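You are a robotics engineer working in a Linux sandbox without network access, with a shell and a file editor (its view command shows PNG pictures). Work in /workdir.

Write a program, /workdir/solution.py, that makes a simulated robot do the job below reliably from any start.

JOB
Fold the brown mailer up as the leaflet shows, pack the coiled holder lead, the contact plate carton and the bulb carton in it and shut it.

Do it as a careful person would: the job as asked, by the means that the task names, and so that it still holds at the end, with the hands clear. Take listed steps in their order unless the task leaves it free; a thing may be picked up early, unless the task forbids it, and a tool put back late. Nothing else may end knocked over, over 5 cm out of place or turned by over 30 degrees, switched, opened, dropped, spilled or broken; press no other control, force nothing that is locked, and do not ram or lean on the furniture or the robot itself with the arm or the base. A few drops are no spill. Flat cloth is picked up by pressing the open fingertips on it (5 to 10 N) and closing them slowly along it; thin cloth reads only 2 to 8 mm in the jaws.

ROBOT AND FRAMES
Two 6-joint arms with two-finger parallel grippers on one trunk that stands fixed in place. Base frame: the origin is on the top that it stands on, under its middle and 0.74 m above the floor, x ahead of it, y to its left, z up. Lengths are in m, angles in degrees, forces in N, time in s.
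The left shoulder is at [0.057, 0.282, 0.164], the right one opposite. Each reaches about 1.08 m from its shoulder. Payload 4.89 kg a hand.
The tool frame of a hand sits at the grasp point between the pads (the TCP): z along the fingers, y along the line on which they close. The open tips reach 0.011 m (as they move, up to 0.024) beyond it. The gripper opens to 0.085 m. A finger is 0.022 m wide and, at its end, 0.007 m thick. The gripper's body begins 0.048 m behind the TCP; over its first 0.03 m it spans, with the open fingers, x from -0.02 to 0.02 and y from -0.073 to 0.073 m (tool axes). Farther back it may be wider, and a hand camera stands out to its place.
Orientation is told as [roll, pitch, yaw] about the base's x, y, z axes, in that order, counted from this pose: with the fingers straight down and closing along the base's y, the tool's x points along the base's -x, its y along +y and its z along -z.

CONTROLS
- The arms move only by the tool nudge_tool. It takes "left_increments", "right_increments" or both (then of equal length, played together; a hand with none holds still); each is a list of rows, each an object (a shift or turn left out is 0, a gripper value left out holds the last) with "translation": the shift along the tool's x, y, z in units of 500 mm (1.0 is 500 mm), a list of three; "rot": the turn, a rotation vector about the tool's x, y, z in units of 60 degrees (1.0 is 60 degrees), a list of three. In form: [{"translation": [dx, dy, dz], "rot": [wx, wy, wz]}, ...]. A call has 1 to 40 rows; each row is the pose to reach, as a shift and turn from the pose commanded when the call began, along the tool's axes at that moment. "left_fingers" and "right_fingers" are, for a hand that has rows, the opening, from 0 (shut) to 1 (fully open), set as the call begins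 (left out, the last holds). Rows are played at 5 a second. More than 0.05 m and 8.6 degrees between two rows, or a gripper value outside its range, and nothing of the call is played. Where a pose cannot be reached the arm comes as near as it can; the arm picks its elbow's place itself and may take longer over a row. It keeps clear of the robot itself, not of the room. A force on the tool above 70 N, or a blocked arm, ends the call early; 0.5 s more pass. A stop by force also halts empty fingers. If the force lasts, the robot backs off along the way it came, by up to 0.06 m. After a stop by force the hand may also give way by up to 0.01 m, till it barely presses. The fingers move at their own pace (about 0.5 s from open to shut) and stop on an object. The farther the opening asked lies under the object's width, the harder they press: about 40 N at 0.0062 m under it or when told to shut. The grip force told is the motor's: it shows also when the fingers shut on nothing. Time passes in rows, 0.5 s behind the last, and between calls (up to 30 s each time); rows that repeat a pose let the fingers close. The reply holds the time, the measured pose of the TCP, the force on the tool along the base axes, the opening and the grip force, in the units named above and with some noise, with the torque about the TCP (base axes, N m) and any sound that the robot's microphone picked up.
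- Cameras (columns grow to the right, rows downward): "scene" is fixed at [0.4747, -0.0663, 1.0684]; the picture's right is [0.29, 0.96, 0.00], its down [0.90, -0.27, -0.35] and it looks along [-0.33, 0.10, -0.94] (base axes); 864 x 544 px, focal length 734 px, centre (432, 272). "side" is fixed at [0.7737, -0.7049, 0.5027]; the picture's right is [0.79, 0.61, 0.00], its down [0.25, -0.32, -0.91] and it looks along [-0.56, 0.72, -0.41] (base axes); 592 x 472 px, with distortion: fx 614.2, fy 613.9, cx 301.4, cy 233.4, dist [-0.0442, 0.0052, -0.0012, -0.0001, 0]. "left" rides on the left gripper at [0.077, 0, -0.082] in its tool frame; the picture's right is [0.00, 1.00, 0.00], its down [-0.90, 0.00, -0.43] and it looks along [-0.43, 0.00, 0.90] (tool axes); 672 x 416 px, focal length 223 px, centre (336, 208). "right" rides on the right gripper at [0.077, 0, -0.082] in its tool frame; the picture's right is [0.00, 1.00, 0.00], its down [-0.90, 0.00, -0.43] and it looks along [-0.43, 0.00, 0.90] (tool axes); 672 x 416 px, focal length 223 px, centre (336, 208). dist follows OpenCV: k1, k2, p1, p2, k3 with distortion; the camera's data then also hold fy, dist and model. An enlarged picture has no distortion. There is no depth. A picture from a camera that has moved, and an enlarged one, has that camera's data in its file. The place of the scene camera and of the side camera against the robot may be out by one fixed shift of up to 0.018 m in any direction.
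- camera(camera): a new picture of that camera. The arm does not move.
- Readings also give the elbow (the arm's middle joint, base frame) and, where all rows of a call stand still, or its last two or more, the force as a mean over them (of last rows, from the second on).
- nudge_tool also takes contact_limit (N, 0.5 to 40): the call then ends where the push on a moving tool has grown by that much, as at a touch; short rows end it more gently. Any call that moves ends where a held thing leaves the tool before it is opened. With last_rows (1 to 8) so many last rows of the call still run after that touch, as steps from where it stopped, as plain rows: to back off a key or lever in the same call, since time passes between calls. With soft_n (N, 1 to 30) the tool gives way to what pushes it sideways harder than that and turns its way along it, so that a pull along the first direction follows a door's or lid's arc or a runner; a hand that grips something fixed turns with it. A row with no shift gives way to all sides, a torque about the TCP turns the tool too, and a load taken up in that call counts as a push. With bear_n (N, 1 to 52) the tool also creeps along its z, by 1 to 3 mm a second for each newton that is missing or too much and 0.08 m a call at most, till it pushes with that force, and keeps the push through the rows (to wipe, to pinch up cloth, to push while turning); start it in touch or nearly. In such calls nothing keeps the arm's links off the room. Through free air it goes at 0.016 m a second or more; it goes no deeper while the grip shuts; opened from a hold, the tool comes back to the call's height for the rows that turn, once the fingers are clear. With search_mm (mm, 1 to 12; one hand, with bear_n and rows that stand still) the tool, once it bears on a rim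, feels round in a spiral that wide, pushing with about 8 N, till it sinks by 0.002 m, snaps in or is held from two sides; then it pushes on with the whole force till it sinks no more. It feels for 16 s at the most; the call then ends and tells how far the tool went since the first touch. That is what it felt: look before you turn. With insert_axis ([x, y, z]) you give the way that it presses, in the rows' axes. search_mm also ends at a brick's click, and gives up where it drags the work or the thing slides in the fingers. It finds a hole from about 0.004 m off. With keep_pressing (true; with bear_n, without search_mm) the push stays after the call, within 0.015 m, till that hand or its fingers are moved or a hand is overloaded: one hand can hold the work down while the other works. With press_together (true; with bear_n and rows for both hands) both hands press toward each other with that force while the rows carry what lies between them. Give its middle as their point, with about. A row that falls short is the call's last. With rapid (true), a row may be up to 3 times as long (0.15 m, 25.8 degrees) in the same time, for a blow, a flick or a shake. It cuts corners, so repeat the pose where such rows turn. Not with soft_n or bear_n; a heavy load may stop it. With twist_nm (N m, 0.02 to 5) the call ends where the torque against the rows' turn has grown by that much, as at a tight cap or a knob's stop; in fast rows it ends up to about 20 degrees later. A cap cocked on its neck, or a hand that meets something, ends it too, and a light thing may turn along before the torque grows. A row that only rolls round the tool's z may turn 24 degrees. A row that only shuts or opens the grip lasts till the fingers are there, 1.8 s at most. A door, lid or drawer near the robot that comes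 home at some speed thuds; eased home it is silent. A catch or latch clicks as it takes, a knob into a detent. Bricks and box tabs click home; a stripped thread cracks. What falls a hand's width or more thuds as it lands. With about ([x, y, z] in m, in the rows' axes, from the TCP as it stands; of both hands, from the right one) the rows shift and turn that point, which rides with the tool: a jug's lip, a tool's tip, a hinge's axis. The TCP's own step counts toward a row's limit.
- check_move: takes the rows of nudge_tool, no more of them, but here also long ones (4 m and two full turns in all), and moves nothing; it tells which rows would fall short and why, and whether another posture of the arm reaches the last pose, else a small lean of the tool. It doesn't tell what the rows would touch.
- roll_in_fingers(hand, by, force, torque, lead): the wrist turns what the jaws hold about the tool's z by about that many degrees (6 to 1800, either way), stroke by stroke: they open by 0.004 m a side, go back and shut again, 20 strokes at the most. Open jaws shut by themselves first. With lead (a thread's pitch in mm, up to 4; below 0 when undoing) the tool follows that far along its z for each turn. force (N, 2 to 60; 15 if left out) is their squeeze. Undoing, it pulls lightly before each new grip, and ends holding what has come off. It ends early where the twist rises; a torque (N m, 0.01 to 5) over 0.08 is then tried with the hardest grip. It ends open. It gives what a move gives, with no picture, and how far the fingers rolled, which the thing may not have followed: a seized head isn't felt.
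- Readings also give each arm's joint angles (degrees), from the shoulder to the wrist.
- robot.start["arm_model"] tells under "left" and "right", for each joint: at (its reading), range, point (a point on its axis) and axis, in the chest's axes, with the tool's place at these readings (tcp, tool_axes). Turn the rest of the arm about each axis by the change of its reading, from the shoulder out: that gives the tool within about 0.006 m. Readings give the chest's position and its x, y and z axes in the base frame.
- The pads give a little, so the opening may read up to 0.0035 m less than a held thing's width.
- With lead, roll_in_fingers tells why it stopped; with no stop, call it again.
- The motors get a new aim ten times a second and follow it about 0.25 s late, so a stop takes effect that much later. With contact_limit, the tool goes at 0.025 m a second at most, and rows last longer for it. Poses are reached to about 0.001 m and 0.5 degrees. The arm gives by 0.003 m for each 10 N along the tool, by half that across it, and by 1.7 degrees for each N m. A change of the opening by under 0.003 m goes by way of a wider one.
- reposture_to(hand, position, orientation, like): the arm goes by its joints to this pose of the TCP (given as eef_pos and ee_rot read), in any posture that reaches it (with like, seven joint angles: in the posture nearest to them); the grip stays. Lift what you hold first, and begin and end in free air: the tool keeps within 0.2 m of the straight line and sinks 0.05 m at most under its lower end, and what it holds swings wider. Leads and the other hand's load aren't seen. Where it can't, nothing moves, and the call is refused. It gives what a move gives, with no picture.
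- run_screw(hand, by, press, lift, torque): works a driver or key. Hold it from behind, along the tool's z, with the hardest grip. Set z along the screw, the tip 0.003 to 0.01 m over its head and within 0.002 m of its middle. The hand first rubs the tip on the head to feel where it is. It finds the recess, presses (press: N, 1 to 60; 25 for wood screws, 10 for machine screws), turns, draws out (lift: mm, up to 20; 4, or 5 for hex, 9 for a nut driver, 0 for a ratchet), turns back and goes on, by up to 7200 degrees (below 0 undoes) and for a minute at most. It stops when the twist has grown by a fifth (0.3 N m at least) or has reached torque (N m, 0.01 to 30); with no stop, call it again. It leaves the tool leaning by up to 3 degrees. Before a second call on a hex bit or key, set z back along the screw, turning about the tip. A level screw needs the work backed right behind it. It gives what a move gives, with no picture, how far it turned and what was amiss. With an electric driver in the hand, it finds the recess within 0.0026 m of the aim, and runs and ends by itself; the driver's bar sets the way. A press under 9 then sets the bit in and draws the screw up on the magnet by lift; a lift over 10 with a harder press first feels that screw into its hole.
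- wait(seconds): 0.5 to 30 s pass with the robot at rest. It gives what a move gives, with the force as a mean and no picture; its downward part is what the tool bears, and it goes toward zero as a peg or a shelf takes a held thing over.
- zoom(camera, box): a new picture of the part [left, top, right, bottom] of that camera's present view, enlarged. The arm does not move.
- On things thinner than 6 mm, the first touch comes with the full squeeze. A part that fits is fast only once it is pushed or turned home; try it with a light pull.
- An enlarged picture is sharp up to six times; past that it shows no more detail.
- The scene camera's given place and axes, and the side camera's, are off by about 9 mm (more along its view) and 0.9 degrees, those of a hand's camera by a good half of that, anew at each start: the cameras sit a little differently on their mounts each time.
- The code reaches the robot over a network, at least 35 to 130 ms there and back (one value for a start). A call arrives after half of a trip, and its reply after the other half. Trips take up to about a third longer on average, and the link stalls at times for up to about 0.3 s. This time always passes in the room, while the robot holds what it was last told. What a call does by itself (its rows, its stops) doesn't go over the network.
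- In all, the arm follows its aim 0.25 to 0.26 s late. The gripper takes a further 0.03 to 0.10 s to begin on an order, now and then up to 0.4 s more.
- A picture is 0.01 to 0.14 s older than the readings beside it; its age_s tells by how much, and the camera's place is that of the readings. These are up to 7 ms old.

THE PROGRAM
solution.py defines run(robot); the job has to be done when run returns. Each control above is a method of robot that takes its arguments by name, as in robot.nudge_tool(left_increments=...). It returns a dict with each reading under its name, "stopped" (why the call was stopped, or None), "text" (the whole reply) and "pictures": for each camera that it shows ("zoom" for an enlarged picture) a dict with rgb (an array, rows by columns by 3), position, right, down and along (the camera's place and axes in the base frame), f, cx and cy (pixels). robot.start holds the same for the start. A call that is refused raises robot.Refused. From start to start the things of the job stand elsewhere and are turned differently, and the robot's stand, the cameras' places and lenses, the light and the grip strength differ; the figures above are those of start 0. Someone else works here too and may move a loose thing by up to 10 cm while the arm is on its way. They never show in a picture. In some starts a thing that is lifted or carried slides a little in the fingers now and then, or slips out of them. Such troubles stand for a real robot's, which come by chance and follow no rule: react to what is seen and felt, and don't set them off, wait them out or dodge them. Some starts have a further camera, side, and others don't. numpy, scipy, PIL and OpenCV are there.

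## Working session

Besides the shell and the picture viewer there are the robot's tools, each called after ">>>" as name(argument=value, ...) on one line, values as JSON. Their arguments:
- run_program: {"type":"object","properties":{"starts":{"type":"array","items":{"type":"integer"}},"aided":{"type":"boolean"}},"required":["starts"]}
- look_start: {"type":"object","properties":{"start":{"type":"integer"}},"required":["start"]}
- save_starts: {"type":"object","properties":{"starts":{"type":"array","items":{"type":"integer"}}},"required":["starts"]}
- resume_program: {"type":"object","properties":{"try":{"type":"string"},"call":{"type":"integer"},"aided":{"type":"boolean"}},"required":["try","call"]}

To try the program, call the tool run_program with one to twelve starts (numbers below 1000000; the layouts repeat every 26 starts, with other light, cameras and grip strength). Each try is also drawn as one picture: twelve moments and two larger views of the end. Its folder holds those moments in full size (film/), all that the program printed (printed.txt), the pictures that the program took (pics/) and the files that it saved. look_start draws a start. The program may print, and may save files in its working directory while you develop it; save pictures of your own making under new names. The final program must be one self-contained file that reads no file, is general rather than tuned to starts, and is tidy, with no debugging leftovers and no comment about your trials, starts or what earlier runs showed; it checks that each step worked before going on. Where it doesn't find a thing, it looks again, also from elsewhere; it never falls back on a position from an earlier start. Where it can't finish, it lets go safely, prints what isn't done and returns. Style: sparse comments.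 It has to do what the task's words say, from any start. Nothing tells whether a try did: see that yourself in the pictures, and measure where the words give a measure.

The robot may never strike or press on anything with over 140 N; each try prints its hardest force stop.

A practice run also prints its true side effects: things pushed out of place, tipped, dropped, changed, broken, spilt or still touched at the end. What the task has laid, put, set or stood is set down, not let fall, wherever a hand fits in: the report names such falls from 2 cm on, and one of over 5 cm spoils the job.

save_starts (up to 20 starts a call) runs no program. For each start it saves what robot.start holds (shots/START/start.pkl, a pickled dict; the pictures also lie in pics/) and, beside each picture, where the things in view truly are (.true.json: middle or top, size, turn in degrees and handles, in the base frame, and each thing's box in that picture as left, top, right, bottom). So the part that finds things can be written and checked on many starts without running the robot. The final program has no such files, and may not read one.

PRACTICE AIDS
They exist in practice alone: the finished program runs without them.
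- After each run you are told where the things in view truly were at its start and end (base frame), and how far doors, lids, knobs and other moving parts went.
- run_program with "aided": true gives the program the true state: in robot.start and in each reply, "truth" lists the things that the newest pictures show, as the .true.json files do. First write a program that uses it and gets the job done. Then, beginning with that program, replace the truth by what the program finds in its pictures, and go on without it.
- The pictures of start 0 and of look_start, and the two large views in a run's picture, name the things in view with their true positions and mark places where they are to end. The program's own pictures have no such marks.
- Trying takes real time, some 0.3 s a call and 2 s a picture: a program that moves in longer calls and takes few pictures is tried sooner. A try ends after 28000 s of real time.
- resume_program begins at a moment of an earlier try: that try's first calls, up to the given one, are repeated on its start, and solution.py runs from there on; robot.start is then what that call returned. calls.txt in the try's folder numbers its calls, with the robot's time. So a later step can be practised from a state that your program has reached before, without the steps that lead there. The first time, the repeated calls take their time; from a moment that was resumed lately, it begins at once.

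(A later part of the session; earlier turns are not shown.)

View /workdir/runs/065_start11/film.png

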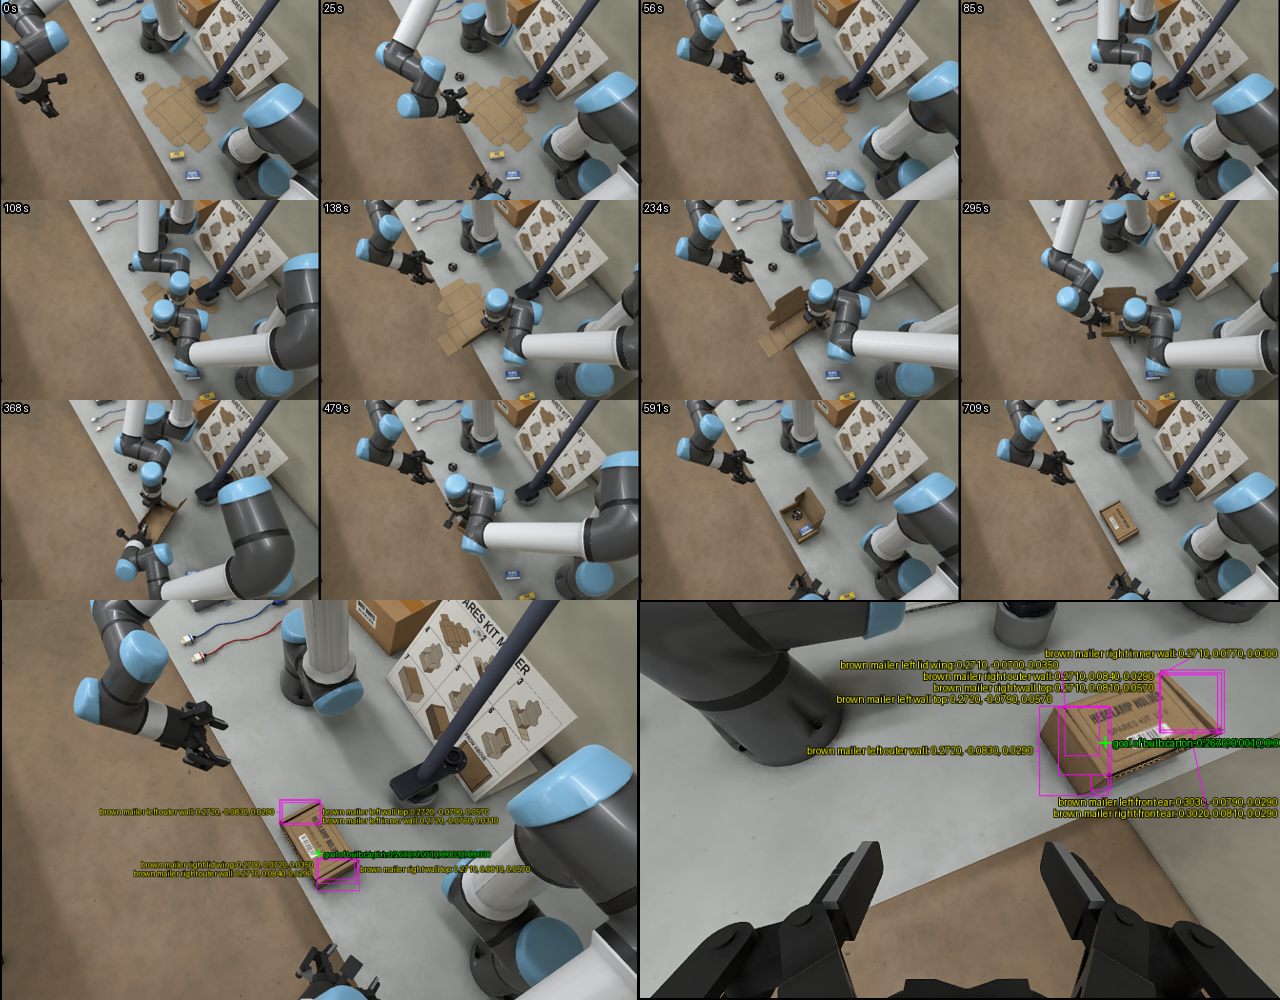

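```bash
cd /workdir && ls dev dev/p && wc -l dev/p/*.py
```

```text
dev:
b.sh
e1.py
e2.py
edges.py
fake.py
geo.py
items_eval.py
lib.py
m.sh
mk.sh
model.py
mont.py
off.py
ortho.py
p
p_065
res.py
s0.py
s2.py
s3.py
show.py
steps.py
sub.py
x.py

dev/p:
00_geom.py
10_rig.py
20_model.py
30_vision.py
35_scene.py
40_fold.py
50_pack.py
60_shut.py
t_all.py
t_fold.py
t_log.py
t_pack.py
t_probe.py
t_res.py
t_seat.py
t_survey.py
  115 dev/p/00_geom.py
  211 dev/p/10_rig.py
   62 dev/p/20_model.py
  219 dev/p/30_vision.py
   92 dev/p/35_scene.py
  240 dev/p/40_fold.py
  179 dev/p/50_pack.py
   70 dev/p/60_shut.py
   28 dev/p/t_all.py
   25 dev/p/t_fold.py
  117 dev/p/t_log.py
   15 dev/p/t_pack.py
   21 dev/p/t_probe.py
    2 dev/p/t_res.py
   29 dev/p/t_seat.py
   27 dev/p/t_survey.py
 1452 total
```

```bash
cd /workdir && cat dev/p/00_geom.py dev/p/10_rig.py
```

```text
"""Folds the mailer, packs the coil and the two cartons in it and shuts it. Lengths are in mm, angles in degrees."""
import functools
import itertools
import math

import cv2
import numpy as np
from scipy.ndimage import map_coordinates
from scipy.optimize import least_squares
from scipy.spatial.transform import Rotation

EX, EY, UP = np.eye(3)
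DOWN = -UP
SIDE = {'left': 1, 'right': -1}
EYE = np.array([77.0, 0, -82])


class Trouble(Exception):
    """A step did not work out."""


def vec(*a):
    return np.array(a, float)


def sin(a):
    return math.sin(math.radians(a))


def cos(a):
    return math.cos(math.radians(a))


def norm(v):
    return float(np.linalg.norm(v))


def unit(v):
    return np.asarray(v, float) / norm(v)


def level(a):
    return vec(cos(a), sin(a), 0)


def bearing(v):
    return math.degrees(math.atan2(v[1], v[0]))


def spin(v):
    return cv2.Rodrigues(np.radians(np.asarray(v, float)))[0]


def rotvec(R):
    return Rotation.from_matrix(R).as_rotvec(degrees=True)


def axes(z, x):
    z = unit(z)
    x = unit(x - z * np.dot(x, z))
    return np.column_stack([x, np.cross(z, x), z])


def lean(toward, by):
    """The way the fingers point when the hand leans toward a level direction."""
    return DOWN * cos(by) - toward * sin(by)


def tip_reach(opening):
    return float(np.interp(opening, [10, 30, 50, 70, 85], [24, 23, 20.5, 16, 11]))


def tool(tip, z, x, opening=0):
    """The TCP's pose that puts the middle of the fingertips at tip; x is the camera's side."""
    R = axes(z, x)
    return tip - R[:, 2] * tip_reach(opening), R


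def shifted(pose, by):
    return pose[0] + by, pose[1]


def backed(pose, by):
    return shifted(pose, -by * pose[1][:, 2])


def steps(a, b, most):
    return np.linspace(a, b, max(1, math.ceil(abs(b - a) / most)) + 1)[1:]


class Frame:
    """A place on the table with a heading."""

    def __init__(self, x, y, yaw):
        self.c, self.yaw, self.R = vec(x, y, 0), yaw, spin(UP * yaw)

    def values(self):
        return vec(*self.c[:2], self.yaw)

    def point(self, p):
        return self.c + np.asarray(p, float) @ self.R.T

    def local(self, p):
        return (p - self.c) @ self.R

    def tool(self, tip, z, x, opening=0):
        return tool(self.point(tip), self.R @ z, self.R @ x, opening)

    def carry(self, pose, goal):
        """Where a pose that is fixed to this frame comes when the frame moves to goal."""
        return goal.point(self.local(pose[0])), goal.R @ self.R.T @ pose[1]

    def toward(self, goal):
        a, b = self.values(), goal.values()
        return [Frame(*(a + (b - a) * s)) for s in steps(0, 1, 1 / max(1, norm((b - a) / [15, 15, 4])))]


class Arm:
    """Kinematics of one arm, from the model that the robot gives."""
    USED = [0, 1, 3, 4, 5, 6]

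    def __init__(self, model, chest):
        self.at = np.array(model['at'])[self.USED]
        self.low, self.high = np.array(model['range'])[self.USED].T
        self.points = np.array(model['point'])[self.USED] * 1000 + chest
        self.dirs = np.array([unit(model['axis'][i]) for i in self.USED])
        self.tcp = np.array(model['tcp']) * 1000 + chest
        self.tool = Rotation.from_matrix(np.array(model['tool_axes']).T).as_matrix()
        self.base = self.points[0] * [1, 1, 0]

    def forward(self, q):
        R, t, points, dirs = np.eye(3), np.zeros(3), [], []
        for p, a, d in zip(self.points, self.dirs, q - self.at):
            points.append(R @ p + t)
            dirs.append(R @ a)
            S = spin(a * d)
            R, t = R @ S, t + R @ (p - S @ p)
        return R @ self.tcp + t, R @ self.tool, np.array(points), np.array(dirs)

    def solve(self, pose, q):
        q = np.array(q, float)
        for _ in range(60):
            t, S, points, dirs = self.forward(q)
            error = np.concatenate([pose[0] - t, 300 * cv2.Rodrigues(pose[1] @ S.T)[0].ravel()])
            if norm(error) < 0.2:
                return q
            J = np.vstack([np.cross(dirs, t - points).T, 300 * dirs.T])
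            d = np.degrees(J.T @ np.linalg.solve(J @ J.T + 10 * np.eye(6), error))
            q += d / max(1, np.abs(d).max() / 20)
        return None

    def posture(self, pose):
        """Elbow-up joint angles for a pose, or None where it is out of reach."""
        seed = vec(45, 0, 110, 110, 90, 0)
        _, S, _, dirs = self.forward(seed)
        twist = Rotation.from_matrix(S.T @ pose[1]).as_quat()[2:]
        seed[5] = math.degrees(2 * math.atan2(*twist)) * np.dot(dirs[5], S[:, 2])
        q = self.solve(pose, seed)
        if q is None:
            return None
        q[5] = (q[5] + 180) % 360 - 180
        return q if np.all(q > self.low + 1) and np.all(q < self.high - 1) else None

    def glide(self, start, goal, arc):
        """Poses along a straight line, or an arc about the base, turning the way round that the wrist allows."""
        q0, q1 = self.posture(start), self.posture(goal)
        if q0 is None or q1 is None:
            raise Trouble('a pose is out of reach')
        if norm(rotvec(start[1].T @ goal[1])) < 5 and norm(start[0] - goal[0]) < 100:
            return [goal]
        way = []
        for s in np.arange(1, 7) / 7:
            line, (swung, R, _) = start[0] + (goal[0] - start[0]) * s, self.forward(q0 + (q1 - q0) * s)[:3]
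            way.append((vec(*swung[:2], line[2]) if arc else line, R))
        return way + [goal]

    def roomy(self, pose, box=None):
        """Whether the arm keeps off its shoulder, the things behind the trunk, the wall on the left and a standing lid."""
        q = self.posture(pose)
        if q is None:
            return False
        elbow, forearm, cuff = self.forward(q)[2][2:5]
        points = np.array([forearm, cuff] + [backed(pose, by)[0] for by in (0, 80, 160, 242)])
        if box and np.linalg.norm(np.maximum(np.abs(box.local(points) + 45 * EX) - (35, 75, 210), 0), axis=1).min() < 95:
            return False
        return norm((points[-1] - self.base)[:2]) > 235 and points[:, 0].min() > -70 and max(elbow[1], forearm[1] - 20) < 485


class Hand:
    """One gripper, moved by absolute poses."""

    def __init__(self, rig, name):
        start = rig.robot.start
        self.rig, self.name, self.side = rig, name, SIDE[name]
        self.arm = Arm(start['arm_model'][name], vec(*start['chest position']) * 1000)
        self.aim = self.pose()
        self.mount, self.cast = np.zeros(6), None

    def read(self, what):
        return np.array(self.rig.last[f'{self.name}_{what}'], float)

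    def pose(self):
        R = Rotation.from_euler('xyz', self.read('ee_rot'), degrees=True).as_matrix()
        return self.read('eef_pos') * 1000, R @ np.diag([-1.0, 1, -1])

    def opening(self):
        return float(self.read('opening')) * 1000

    def tip(self):
        p, R = self.pose()
        return p + R[:, 2] * tip_reach(self.opening())

    def eye_height(self):
        p, R = self.pose()
        return (p + R @ EYE)[2]

    def force(self):
        return self.read('mean force' if f'{self.name}_mean force' in self.rig.last else 'force')

    def joints(self):
        return self.read('joint angles')[Arm.USED]

    def rows(self, poses):
        p0, R0 = self.aim
        return {f'{self.name}_increments': [{'translation': (R0.T @ (p - p0) / 500).tolist(),
                                             'rot': (rotvec(R0.T @ R) / 60).tolist()} for p, R in poses]}

    def split(self, poses):
        """Rows short enough for the robot, through these poses."""
        fine = []
        for (p, R), (q, S) in zip([self.aim] + poses, poses):
            w = rotvec(R.T @ S)
            fine += [(p + (q - p) * s, R @ spin(w * s)) for s in steps(0, 1, 1 / max(1, norm(q - p) / 40, norm(w) / 8))]
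        return fine

    def move(self, *poses, grip=None, **options):
        """Goes through the poses; tells whether a touch that was asked for ended the move."""
        todo, moving = list(poses), poses[-1] is not self.aim
        if norm(self.force()) < 2.5:
            self.aim = self.pose()
        for _ in range(12):
            todo = self.split(todo)
            n = next((i for i, (_, R) in enumerate(todo) if i == 40 or norm(rotvec(self.aim[1].T @ R)) > 150), len(todo))
            if grip is not None:
                options[f'{self.name}_fingers'] = min(1.0, grip / 85)
            stopped = self.rig.call('nudge_tool', **self.rows(todo[:n]), **options)['stopped']
            if stopped:
                for hand in self.rig.hands:
                    hand.aim = hand.pose()
                if 'held thing' in stopped:
                    todo = todo[min(range(n), key=lambda i: norm(todo[i][0] - self.aim[0])):]
                    continue
                if 'contact_limit' in options and 'as was asked' in stopped:
                    return True
                raise Trouble(f'the {self.name} hand was {stopped.split(";")[0]}')
            self.aim, todo, grip = todo[n - 1], todo[n:], None
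            options.pop(f'{self.name}_fingers', None)
            if moving and norm(self.pose()[0] - self.aim[0]) > 7 + 0.5 * norm(self.force()):
                self.aim = self.pose()
                raise Trouble(f'the {self.name} hand fell short')
            if not todo:
                return False
        raise Trouble(f'the {self.name} hand keeps stopping')

    def grip(self, opening):
        self.move(*[self.aim] * 3, grip=opening)
        return self.opening()

    def way(self, poses, arc):
        return [p for a, b in zip((self.aim,) + poses, poses) for p in self.arm.glide(a, b, arc)]

    def glide(self, *poses, grip=None, arc=False):
        self.move(*self.way(poses, arc), grip=grip)

    def can(self, *poses, box=None):
        """Whether the hand can swing through the poses, keeping off the lid of this box."""
        if not all(self.arm.roomy(pose, box) for pose in poses):
            return False
        way = self.way(poses, True)
        return (all(self.arm.roomy(pose, box) for pose in way)
                and 'fall short' not in self.rig.call('check_move', **self.rows(way))['text'])

    def settle(self, pose, grip=None):
        """Comes to a pose in free air, closer than one move does."""
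        for _ in range(3):
            self.move(pose, pose, grip=grip)
            if norm(self.pose()[0] - pose[0]) < 0.45 or norm(self.force()) > 2.5:
                break
            grip = None

    def rise(self, height):
        if self.tip()[2] < height - 5:
            self.move(shifted(self.pose(), (height - self.tip()[2]) * UP))

    def press(self, touching, force):
        """From a pose that just touches, presses down with about this force and keeps it up."""
        depth, more = 0, 2
        while depth < force / 2 + 6:
            self.move(*[shifted(touching, (depth + min(more, 0.7 * k)) * DOWN) for k in range(1, 4 + int(more / 0.7))])
            if self.force()[2] > 0.85 * force:
                return
            depth, more = depth + more, np.clip((force - self.force()[2]) / 4, 0.5, 4)
        raise Trouble(f'the {self.name} hand finds nothing to press on')

    def look(self):
        return View(self.rig, self.rig.call('camera', camera=self.name)['pictures'][self.name], self)


class Rig:
    def __init__(self, robot):
        self.robot, self.last, self.clicks, self.edge = robot, robot.start, 0, 280
        self.left, self.right = self.hands = [Hand(self, name) for name in SIDE]

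    def call(self, control, **arguments):
        try:
            reply = getattr(self.robot, control)(**arguments)
        except self.robot.Refused as why:
            raise Trouble(f'{control} was refused: {why}') from why
        if 'left_eef_pos' in reply:
            self.last = reply
        self.clicks += sum(line.startswith('heard') and 'click' in line for line in reply['text'].split('\n'))
        return reply

    def wait(self, seconds):
        for _ in range(math.ceil(seconds / 30)):
            self.call('wait', seconds=min(seconds, 30))
```

```bash
cd /workdir && cat dev/p/20_model.py dev/p/30_vision.py dev/p/35_scene.py
```

```text
# The mailer's own axes: X toward the front wall, Y along it, Z up, from the middle of its bottom.
CARD, WALL_X, WALL_Y, WALL_TOP = 3, 51.3, 82.9, 56.5


def blank():
    """Each panel of the flat mailer: its parent, a point on its crease, the crease's axis, its outline."""
    def both(*half):
        return list(half) + [(x, -y) for x, y in half[::-1]]

    corner = [(-234.5 - 22 * sin(a), 45.7 + 22 * cos(a)) for a in range(0, 91, 18)]
    panels = {'bottom': (None, (0, 0), EY, both((WALL_X, WALL_Y), (-WALL_X, WALL_Y))),
              'front': ('bottom', (WALL_X, 0), -EY, both((106, 80), (WALL_X, 80))),
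              'back': ('bottom', (-WALL_X, 0), EY, both((-WALL_X, 80), (-106.4, 80))),
              'lid': ('back', (-106.4, 0), EY, both((-106.4, 72.3), (-207, 72.3))),
              'tuck': ('lid', (-207, 0), EY, both((-207, 67.7), *corner))}
    ear = [(54.5, 80), (104, 80), (103, 102), (88, 127), (58, 127), (54.5, 123.5)]
    wing = [(-109.5, 72.3), (-111.5, 81), (-117.5, 93), (-127, 104), (-139, 112.5), (-153, 118.5), (-184.5, 118.5),
            (-201, 72.3)]
    for s in (1, -1):
        for name, parent, outline in (
                ('front ear', 'front', ear), ('back ear', 'back', [(-x, y) for x, y in ear]), ('wing', 'lid', wing),
                ('outer', 'bottom', [(52.8, WALL_Y), (52.8, 138.1), (-52.8, 138.1), (-52.8, WALL_Y)]),
                ('top', ('outer', s), [(48.8, 138.1), (48.5, 145.3), (-48.5, 145.3), (-48.8, 138.1)]),
                ('inner', ('top', s), [(48.5, 145.3), (45.7, 197.7), (-45.7, 197.7), (-48.5, 145.3)])):
            panels[name, s] = (parent, (0, s * outline[0][1]), s * EX, [(x, s * y) for x, y in outline])
    return panels


PANELS = blank()


def fold(angles):
    """Each panel's rotation and shift for these crease angles."""
    folds = {None: (np.eye(3), np.zeros(3))}
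    for name, (parent, at, axis, _) in PANELS.items():
        (R, t), S, p = folds[parent], spin(axis * angles.get(name, 0)), vec(*at, CARD / 2)
        folds[name] = R @ S, t + R @ (p - S @ p)
    return [np.array(part) for part in zip(*(folds[name] for name in PANELS))]


def folded(angles, panel, points):
    R, t = fold(angles)
    return np.einsum('nij,nj->ni', R[panel], points) + t[panel]


def samples():
    """Points over the panels' faces, and points along their edges with the edges' directions."""
    faces, edges = [], []
    for i, (*_, outline) in enumerate(PANELS.values()):
        grid = itertools.product(range(-250, 110, 14), range(-196, 197, 14))
        faces += [(i, x, y, CARD / 2) for x, y in grid if cv2.pointPolygonTest(np.float32(outline), (x, y), False) > 0]
        for a, b in zip(outline, outline[1:] + outline[:1]):
            a, b = vec(*a, 0), vec(*b, 0)
            n = max(1, round(norm(b - a) / 5))
            edges += [(i, *(a + (b - a) * (k + 0.5) / n), *unit(b - a)) for k in range(n)]
    faces, edges = np.array(faces), np.array(edges)
    return (faces[:, 0].astype(int), faces[:, 1:]), (edges[:, 0].astype(int), edges[:, 1:4], edges[:, 4:])


FACES, EDGES = samples()


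BLACK, BLUE, YELLOW = 1, 2, 3


class View:
    """A picture of a hand's camera. Its colours are measured against the table's."""

    def __init__(self, rig, picture, hand):
        self.rig, self.hand = rig, hand
        self.place = vec(*picture['position']) * 1000
        self.axes = np.column_stack([picture[k] for k in ('right', 'down', 'along')])
        self.f, self.centre = picture['f'], vec(picture['cx'], picture['cy']) - 0.5
        red, green, blue = np.log(cv2.GaussianBlur(picture['rgb'].astype(np.float32), (0, 0), 0.6) + 3).transpose(2, 0, 1)
        warm, lemon = red - blue, 2 * green - red - blue
        light = np.exp(np.maximum(np.maximum(red, green), blue))
        x, y, _ = self.ground(np.dstack(np.indices(warm.shape)[::-1])).transpose(2, 0, 1)
        self.ahead = np.where((x > -120) & (np.abs(y) < 540), x, np.inf)
        plain = self.over_table() & (x > 0) & (light > 75) & (np.abs(lemon) < 0.25)
        if hand.cast is None:
            if plain.sum() < 1000:
                raise Trouble('the table is not in view')
            grey = plain & (warm < np.percentile(warm[plain], 10) + 0.15)
            hand.cast = np.median(warm[grey]), np.median(lemon[grey])
        self.warm, self.lemon = warm - hand.cast[0], lemon - hand.cast[1]
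        self.excess = np.exp(red) - np.exp(blue + hand.cast[0])
        grey = plain & (np.abs(self.warm) < 0.15)
        self.light = light / (np.median(light[grey]) if grey.any() else 135)
        self.table = (np.abs(self.warm) < 0.19) & (self.light > 0.42)
        self.card = (self.warm > 0.27) & (self.warm < 0.95) & (self.lemon < 0.2) & (self.light > 0.25)

    def over_table(self):
        return self.ahead < self.rig.edge - 3

    def colours(self):
        around = cv2.morphologyEx(self.light, cv2.MORPH_CLOSE, np.ones((13, 13)))
        yellow = (self.warm > 0.27) & (self.lemon > np.interp(self.light, [1.2, 1.5], [0.3, 0.14])) & (self.light > 0.25)
        blue = (self.warm < -0.25) & (self.light > 0.15)
        black = ((self.light < 0.3) & (self.warm < 0.45)) | (self.light < np.minimum(0.62 * around, 0.5))
        return np.select([yellow, blue, black], [YELLOW, BLUE, BLACK])

    def camera(self):
        return self.place + self.axes @ self.hand.mount[:3], self.axes @ spin(self.hand.mount[3:])

    def project(self, points):
        place, R = self.camera()
        q = (points - place) @ R
        return q[..., :2] / np.maximum(q[..., 2:], 5) * self.f + self.centre

    def ground(self, pixels, height=0):
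        place, R = self.camera()
        ray = (pixels - self.centre) / self.f @ R.T[:2] + R[:, 2]
        return place + ray * (height - place[2]) / np.minimum(ray[..., 2:], -0.01)


def pick(image, pixels, order=0):
    return map_coordinates(image.astype(np.float32), np.moveaxis(pixels[..., ::-1], -1, 0), order=order)


def table_edge(views):
    """How far ahead the table ends."""
    xs, found = np.arange(200.0, 520), []
    grid = np.dstack(np.broadcast_arrays(xs, np.arange(-420.0, 300, 6)[:, None], 0))
    for view in views:
        pixels = view.project(grid)
        for table, floor in zip(pick(view.table, pixels), pick(view.card, pixels)):
            last = np.flatnonzero(np.convolve(table, np.ones(12))[:len(xs)] == 12)
            if len(last) and floor[last[-1] + 4:last[-1] + 14].sum() == 10:
                found.append(xs[last[-1]] + 0.5)
    found = np.array(found)
    agree = max((found[np.abs(found - x) < 4] for x in found), key=len, default=[])
    if len(agree) < 25:
        raise Trouble('the edge of the table is not seen')
    return float(np.median(agree))


def best_cover(views, angles, around, reach, turn, n):
    """Of a grid of frames, the one that lays the mailer over most card and least table."""
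    points = folded(angles, *FACES)
    shifts = np.array([(x, y, 0) for x in np.linspace(-reach, reach, n) for y in np.linspace(-reach, reach, n)])
    maps = [(view.card & view.over_table()) * 1.0 - view.table for view in views]
    best = []
    for yaw in around.yaw + np.linspace(-turn, turn, max(n, turn // 3 + 1)):
        placed = Frame(*around.c[:2], yaw).point(points) + shifts[:, None]
        score = sum(pick(m, view.project(placed)).sum(1) for m, view in zip(maps, views))
        best.append((score.max(), *(around.c + shifts[score.argmax()])[:2], yaw))
    return Frame(*max(best)[1:])


def silhouette(view, frame, angles):
    """The points of the mailer's edges that outline it in a view: panels, points, pixels and outward normals."""
    mask = np.zeros(view.warm.shape, np.uint8)
    for (*_, outline), R, t in zip(PANELS.values(), *fold(angles)):
        corners = np.array([(x, y, z) for x, y in outline for z in (0, CARD)]) @ R.T + t
        cv2.fillConvexPoly(mask, cv2.convexHull(np.int32(np.round(view.project(frame.point(corners)) * 8))), 1, shift=3)
    panel, points, along = (np.concatenate([a, a]) for a in EDGES)
    under, upper, ahead = (view.project(frame.point(folded(angles, panel, points + d))) for d in (0, CARD * UP, along))
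    normal = (ahead - under)[:, ::-1] * [1, -1] * np.repeat([1, -1], len(panel) // 2)[:, None]
    normal /= np.linalg.norm(normal, axis=1, keepdims=True) + 1e-9
    top = np.sum((upper - under) * normal, axis=1, keepdims=True) > 0
    pixels = np.where(top, upper, under)
    inside, rim, outside = (pick(mask, pixels + d * normal) for d in (-4, 1.8, 5))
    keep = (inside == 1) & (rim == 0) & (outside == 0) & (pick(view.over_table(), pixels + 5 * normal) == 1)
    return panel[keep], (points + top * CARD * UP)[keep], pixels[keep], normal[keep]


def card_edges(view, pixels, normal, reach):
    """Along each normal, how far off the nearest step from card to table lies (nan: none)."""
    t = np.arange(-reach - 4, reach + 4.1, 0.5)
    line = pixels[:, None] + t[:, None] * normal[:, None]
    brown, card, table = pick(view.excess, line, 1), pick(view.card, line), pick(view.table, line)
    rows, n = np.arange(len(pixels)), len(t) - 16
    inner, outer = (sum(brown[:, k + d:k + d + n] for d in range(4)) / 4 for k in (0, 13))
    half = (inner + outer) / 2
    here, beyond = brown[:, 8:8 + n], brown[:, 9:9 + n]
    step = (here >= half) & (beyond < half) & (card[:, 2:2 + n] * table[:, 14:14 + n] == 1) & (inner > 1.5 * outer)
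    k = np.argmin(np.where(step, np.abs(t[8:8 + n]), np.inf), axis=1)
    part = (here - half)[rows, k] / np.maximum((here - beyond)[rows, k], 1e-6)
    return np.where(step[rows, k], t[8 + k] + 0.5 * part, np.nan)


def fit_mailer(views, frame, angles, loose=(), hands=()):
    """Fits the mailer's outline to the views; also the loose creases and the mounts of the hands' cameras.

    Gives the frame, the angles, the share of the outline that agrees and the frame's uncertainty.
    """
    start = np.concatenate([frame.values(), [angles.get(name, 0) for name in loose], np.zeros(6 * len(hands))])
    spread = np.concatenate([[15, 15, 8], [4] * len(loose), [4, 4, 4, 0.6, 0.6, 0.6] * len(hands)])

    def unpack(x):
        for hand, mount in zip(hands, x[3 + len(loose):].reshape(-1, 6)):
            hand.mount = mount.copy()
        return Frame(*x[:3]), {**angles, **dict(zip(loose, x[3:]))}

    def misfit(x, seen):
        frame, angles = unpack(x)
        return np.concatenate([(x - start) / spread] + [
            np.sum((view.project(frame.point(folded(angles, panel, points))) - target) * normal, axis=1)
            for view, panel, points, target, normal in seen])

    x = start
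    for reach in (12, 8, 5, 3, 2):
        seen, clear = [], 0
        for view in views:
            panel, points, pixels, normal = silhouette(view, *unpack(x))
            off = card_edges(view, pixels, normal, reach)
            ok = ~np.isnan(off)
            seen.append((view, panel[ok], points[ok], (pixels + off[:, None] * normal)[ok], normal[ok]))
            known = view.card | view.table
            clear += np.sum(pick(known, pixels - 4 * normal) * pick(known, pixels + 4 * normal))
        fit = least_squares(misfit, x, args=(seen,), loss='cauchy', f_scale=reach / 4, x_scale=spread, max_nfev=15)
        x = fit.x
    agree = np.sum(np.abs(misfit(x, seen)[len(x):]) < 1.3) / max(clear, 40)
    doubt = np.sqrt(np.diag(np.linalg.pinv(fit.jac.T @ fit.jac))[:3])
    return *unpack(x), agree, doubt


class Item:
    """A thing to be packed: its size, its colour and, once seen, its frame."""

    def __init__(self, name, size, colour):
        self.name, self.size, self.colour, self.frame = name, vec(*size), colour, None
        self.round = size[0] == size[1]
        rim = [level(a)[:2] for a in range(0, 360, 15)] if self.round else [(1, 1), (1, -1), (-1, -1), (-1, 1)]
        self.corners = np.array([(x / 2, y / 2, z) for x, y in rim for z in (0, 1)]) * self.size

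    def sightings(self, view):
        """The frames that fit a patch of its colour, white print and glare included, with their misfit in mm."""
        gap = 1 + 2 * max(3, round(4 * view.f / (view.place[2] - self.size[2])))
        mask = np.uint8(view.colours == self.colour)
        if not self.round:
            mask |= cv2.dilate(mask, np.ones((4 * gap, 4 * gap))) & (view.light > 1.45) & (view.lemon < 0.3)
        mask = cv2.morphologyEx(mask, cv2.MORPH_CLOSE, np.ones((gap, gap)))
        ways = np.array([level(a)[:2] for a in range(0, 360, 10)]).T
        found = []
        for contour in cv2.findContours(mask, cv2.RETR_EXTERNAL, cv2.CHAIN_APPROX_SIMPLE)[0]:
            hull = cv2.convexHull(contour)[:, 0]
            middle = view.ground((hull.min(0) + hull.max(0)) / 2, self.size[2] / 2)
            scale = (middle - view.camera()[0]) @ view.camera()[1][:, 2] / view.f
            area = cv2.contourArea(hull) * scale ** 2 / (self.size[0] * self.size[1])
            if not (0.45 < area < 4 and -110 < middle[0] < view.rig.edge + 10 and abs(middle[1]) < 530
                    and norm(middle) > 60 and all(norm(middle - hand.arm.base) > 85 for hand in view.rig.hands)):
                continue
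            within = cv2.fillConvexPoly(np.zeros_like(mask), hull, 1) == 1
            if np.bincount(view.colours[within], minlength=4)[1:].argmax() + 1 != self.colour:
                continue
            extent = (hull @ ways).max(0) + 0.4

            def misfit(x, extent=extent, scale=scale):
                return ((view.project(Frame(*x).point(self.corners)) @ ways).max(0) - extent) * scale

            fit = min((least_squares(misfit, [*middle[:2], yaw], loss='soft_l1', max_nfev=25)
                       for yaw in ([0] if self.round else [0, 45, 90, 135])), key=lambda f: f.cost)
            found.append((float(np.sqrt(np.mean(fit.fun ** 2))), Frame(*fit.x)))
        return [f for f in found if f[0] < 6]

    def spot(self, views):
        """Takes the best sighting of the place that most views agree on; tells whether there was one."""
        found = [f for view in views for f in self.sightings(view)]
        if not found:
            return False
        best = min(found, key=lambda f: f[0] - 5 * sum(norm(f[1].c - g[1].c) < 12 for g in found))[1]
        before = self.frame.yaw if self.frame else 0
        self.frame = Frame(*best.c[:2], 0 if self.round else before + (best.yaw - before + 90) % 180 - 90)
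        return True

    def distance(self, point):
        """How far a point lies beside its outline."""
        local = np.abs(self.frame.local(point)[..., :2])
        if self.round:
            return np.linalg.norm(local, axis=-1) - self.size[0] / 2
        return np.linalg.norm(np.maximum(local - self.size[:2] / 2, 0), axis=-1)


def items():
    return (Item('coiled holder lead', (47, 47, 17), BLACK),
            Item('contact plate carton', (56, 32, 20), BLUE),
            Item('bulb carton', (60, 28, 28), YELLOW))


def eye(at, toward, tilt=0):
    """The pose that puts a hand's camera at a place; untilted, it looks straight down."""
    R = axes(lean(level(toward), 25.5 + tilt), -level(toward))
    return vec(*at) - R @ EYE, R


class Scene:
    """What is known of the mailer and the things to be packed, and the looking that keeps it true."""

    def __init__(self, robot):
        self.rig = Rig(robot)
        self.left, self.right = self.hands = self.rig.hands
        self.box, self.angles = None, {}
        self.coil, self.plates, self.bulb = self.items = items()

    def hand(self, side):
        return self.left if side > 0 else self.right

    def pose(self, tip, z, x, opening=0):
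        return self.box.tool(vec(*tip), z, x, opening)

    def fly(self, hand, pose, grip=None):
        """Takes a hand to a pose over the top of the lid, if that stands."""
        height = 255 if 'back' in self.angles else 0
        hand.glide(*[shifted(p, (height - p[0][2]) * UP) for p in (hand.aim, pose) if p[0][2] < height], pose, grip=grip)

    def rest(self, hand):
        hand.rise(85)
        hand.glide(eye((360, hand.side * 270, 270), hand.side * 22, 20), grip=85)

    def look_round(self, hand):
        self.rest(hand)
        views = [hand.look()]
        for y, toward, tilt in ((40, 0, 15), (30, 60, 8), (0, -75, 0)):
            self.fly(hand, eye((230 + 5 * tilt, hand.side * y, 365 if self.angles else 290), hand.side * toward, tilt))
            views.append(hand.look())
        self.rest(hand)
        return views

    def survey(self):
        """Finds the table's edge, the flat mailer and the things, and with them how the cameras sit."""
        self.rest(self.right)
        views = self.look_round(self.left) + self.look_round(self.right)
        self.rig.edge = table_edge(views)
        box = best_cover(views[1::4], {}, Frame(220, 0, 0), 220, 180, 25)
        box, _, agree, _ = fit_mailer(views, best_cover(views, {}, box, 18, 6, 7), {}, hands=self.hands)
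        if agree < 0.75:
            raise Trouble('the flat mailer is not made out')
        self.box, self.rig.edge = box, table_edge(views)
        for item in self.items:
            if not item.spot(views):
                self.find(item, self.right)

    def find(self, item, hand):
        if not (item.spot([hand.look()]) or any(item.spot(self.look_round(h)) for h in (hand, self.hand(-hand.side)))):
            raise Trouble(f'the {item.name} is not found')

    def fit(self, views):
        box, loose = self.box, [name for name in self.angles if name[0] not in ('outer', 'top', 'inner')]
        for search in (False, True):
            if search:
                box = best_cover(views, self.angles, best_cover(views, self.angles, box, 140, 45, 21), 14, 5, 7)
            box, angles, agree, doubt = fit_mailer(views, box, self.angles, loose)
            if agree > 0.6 and np.all(doubt < [1.2, 1.2, 0.7]):
                self.box, self.angles = box, angles
                return True
        return False

    def track(self, idle):
        """Looks at the mailer again, if need be from elsewhere with the idle hand; tells whether it is where it was."""
        before, views = self.box, [hand.look() for hand in self.hands if hand.eye_height() > 120]
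        if not self.fit(views):
            idle.glide(eye((self.rig.edge + 40, idle.side * 130, 400), idle.side * 30, 5))
            views.append(idle.look())
            self.rest(idle)
            if not self.fit(views):
                raise Trouble('the mailer is not seen as it should be')
        return norm(self.box.c - before.c) < 5 and abs(self.box.yaw - before.yaw) < 3

    def approach(self, hand, place, grip):
        """Brings a hand to a pose at the mailer while the other one watches whether the mailer stays put."""
        for _ in range(4):
            self.fly(hand, place(), grip)
            if self.track(self.hand(-hand.side)):
                return
        raise Trouble('the mailer does not lie still')

    def expect(self, name, low, high):
        if not low < self.angles[name] < high:
            raise Trouble(f'the {name} crease stands at {self.angles[name]:.0f} degrees')
```

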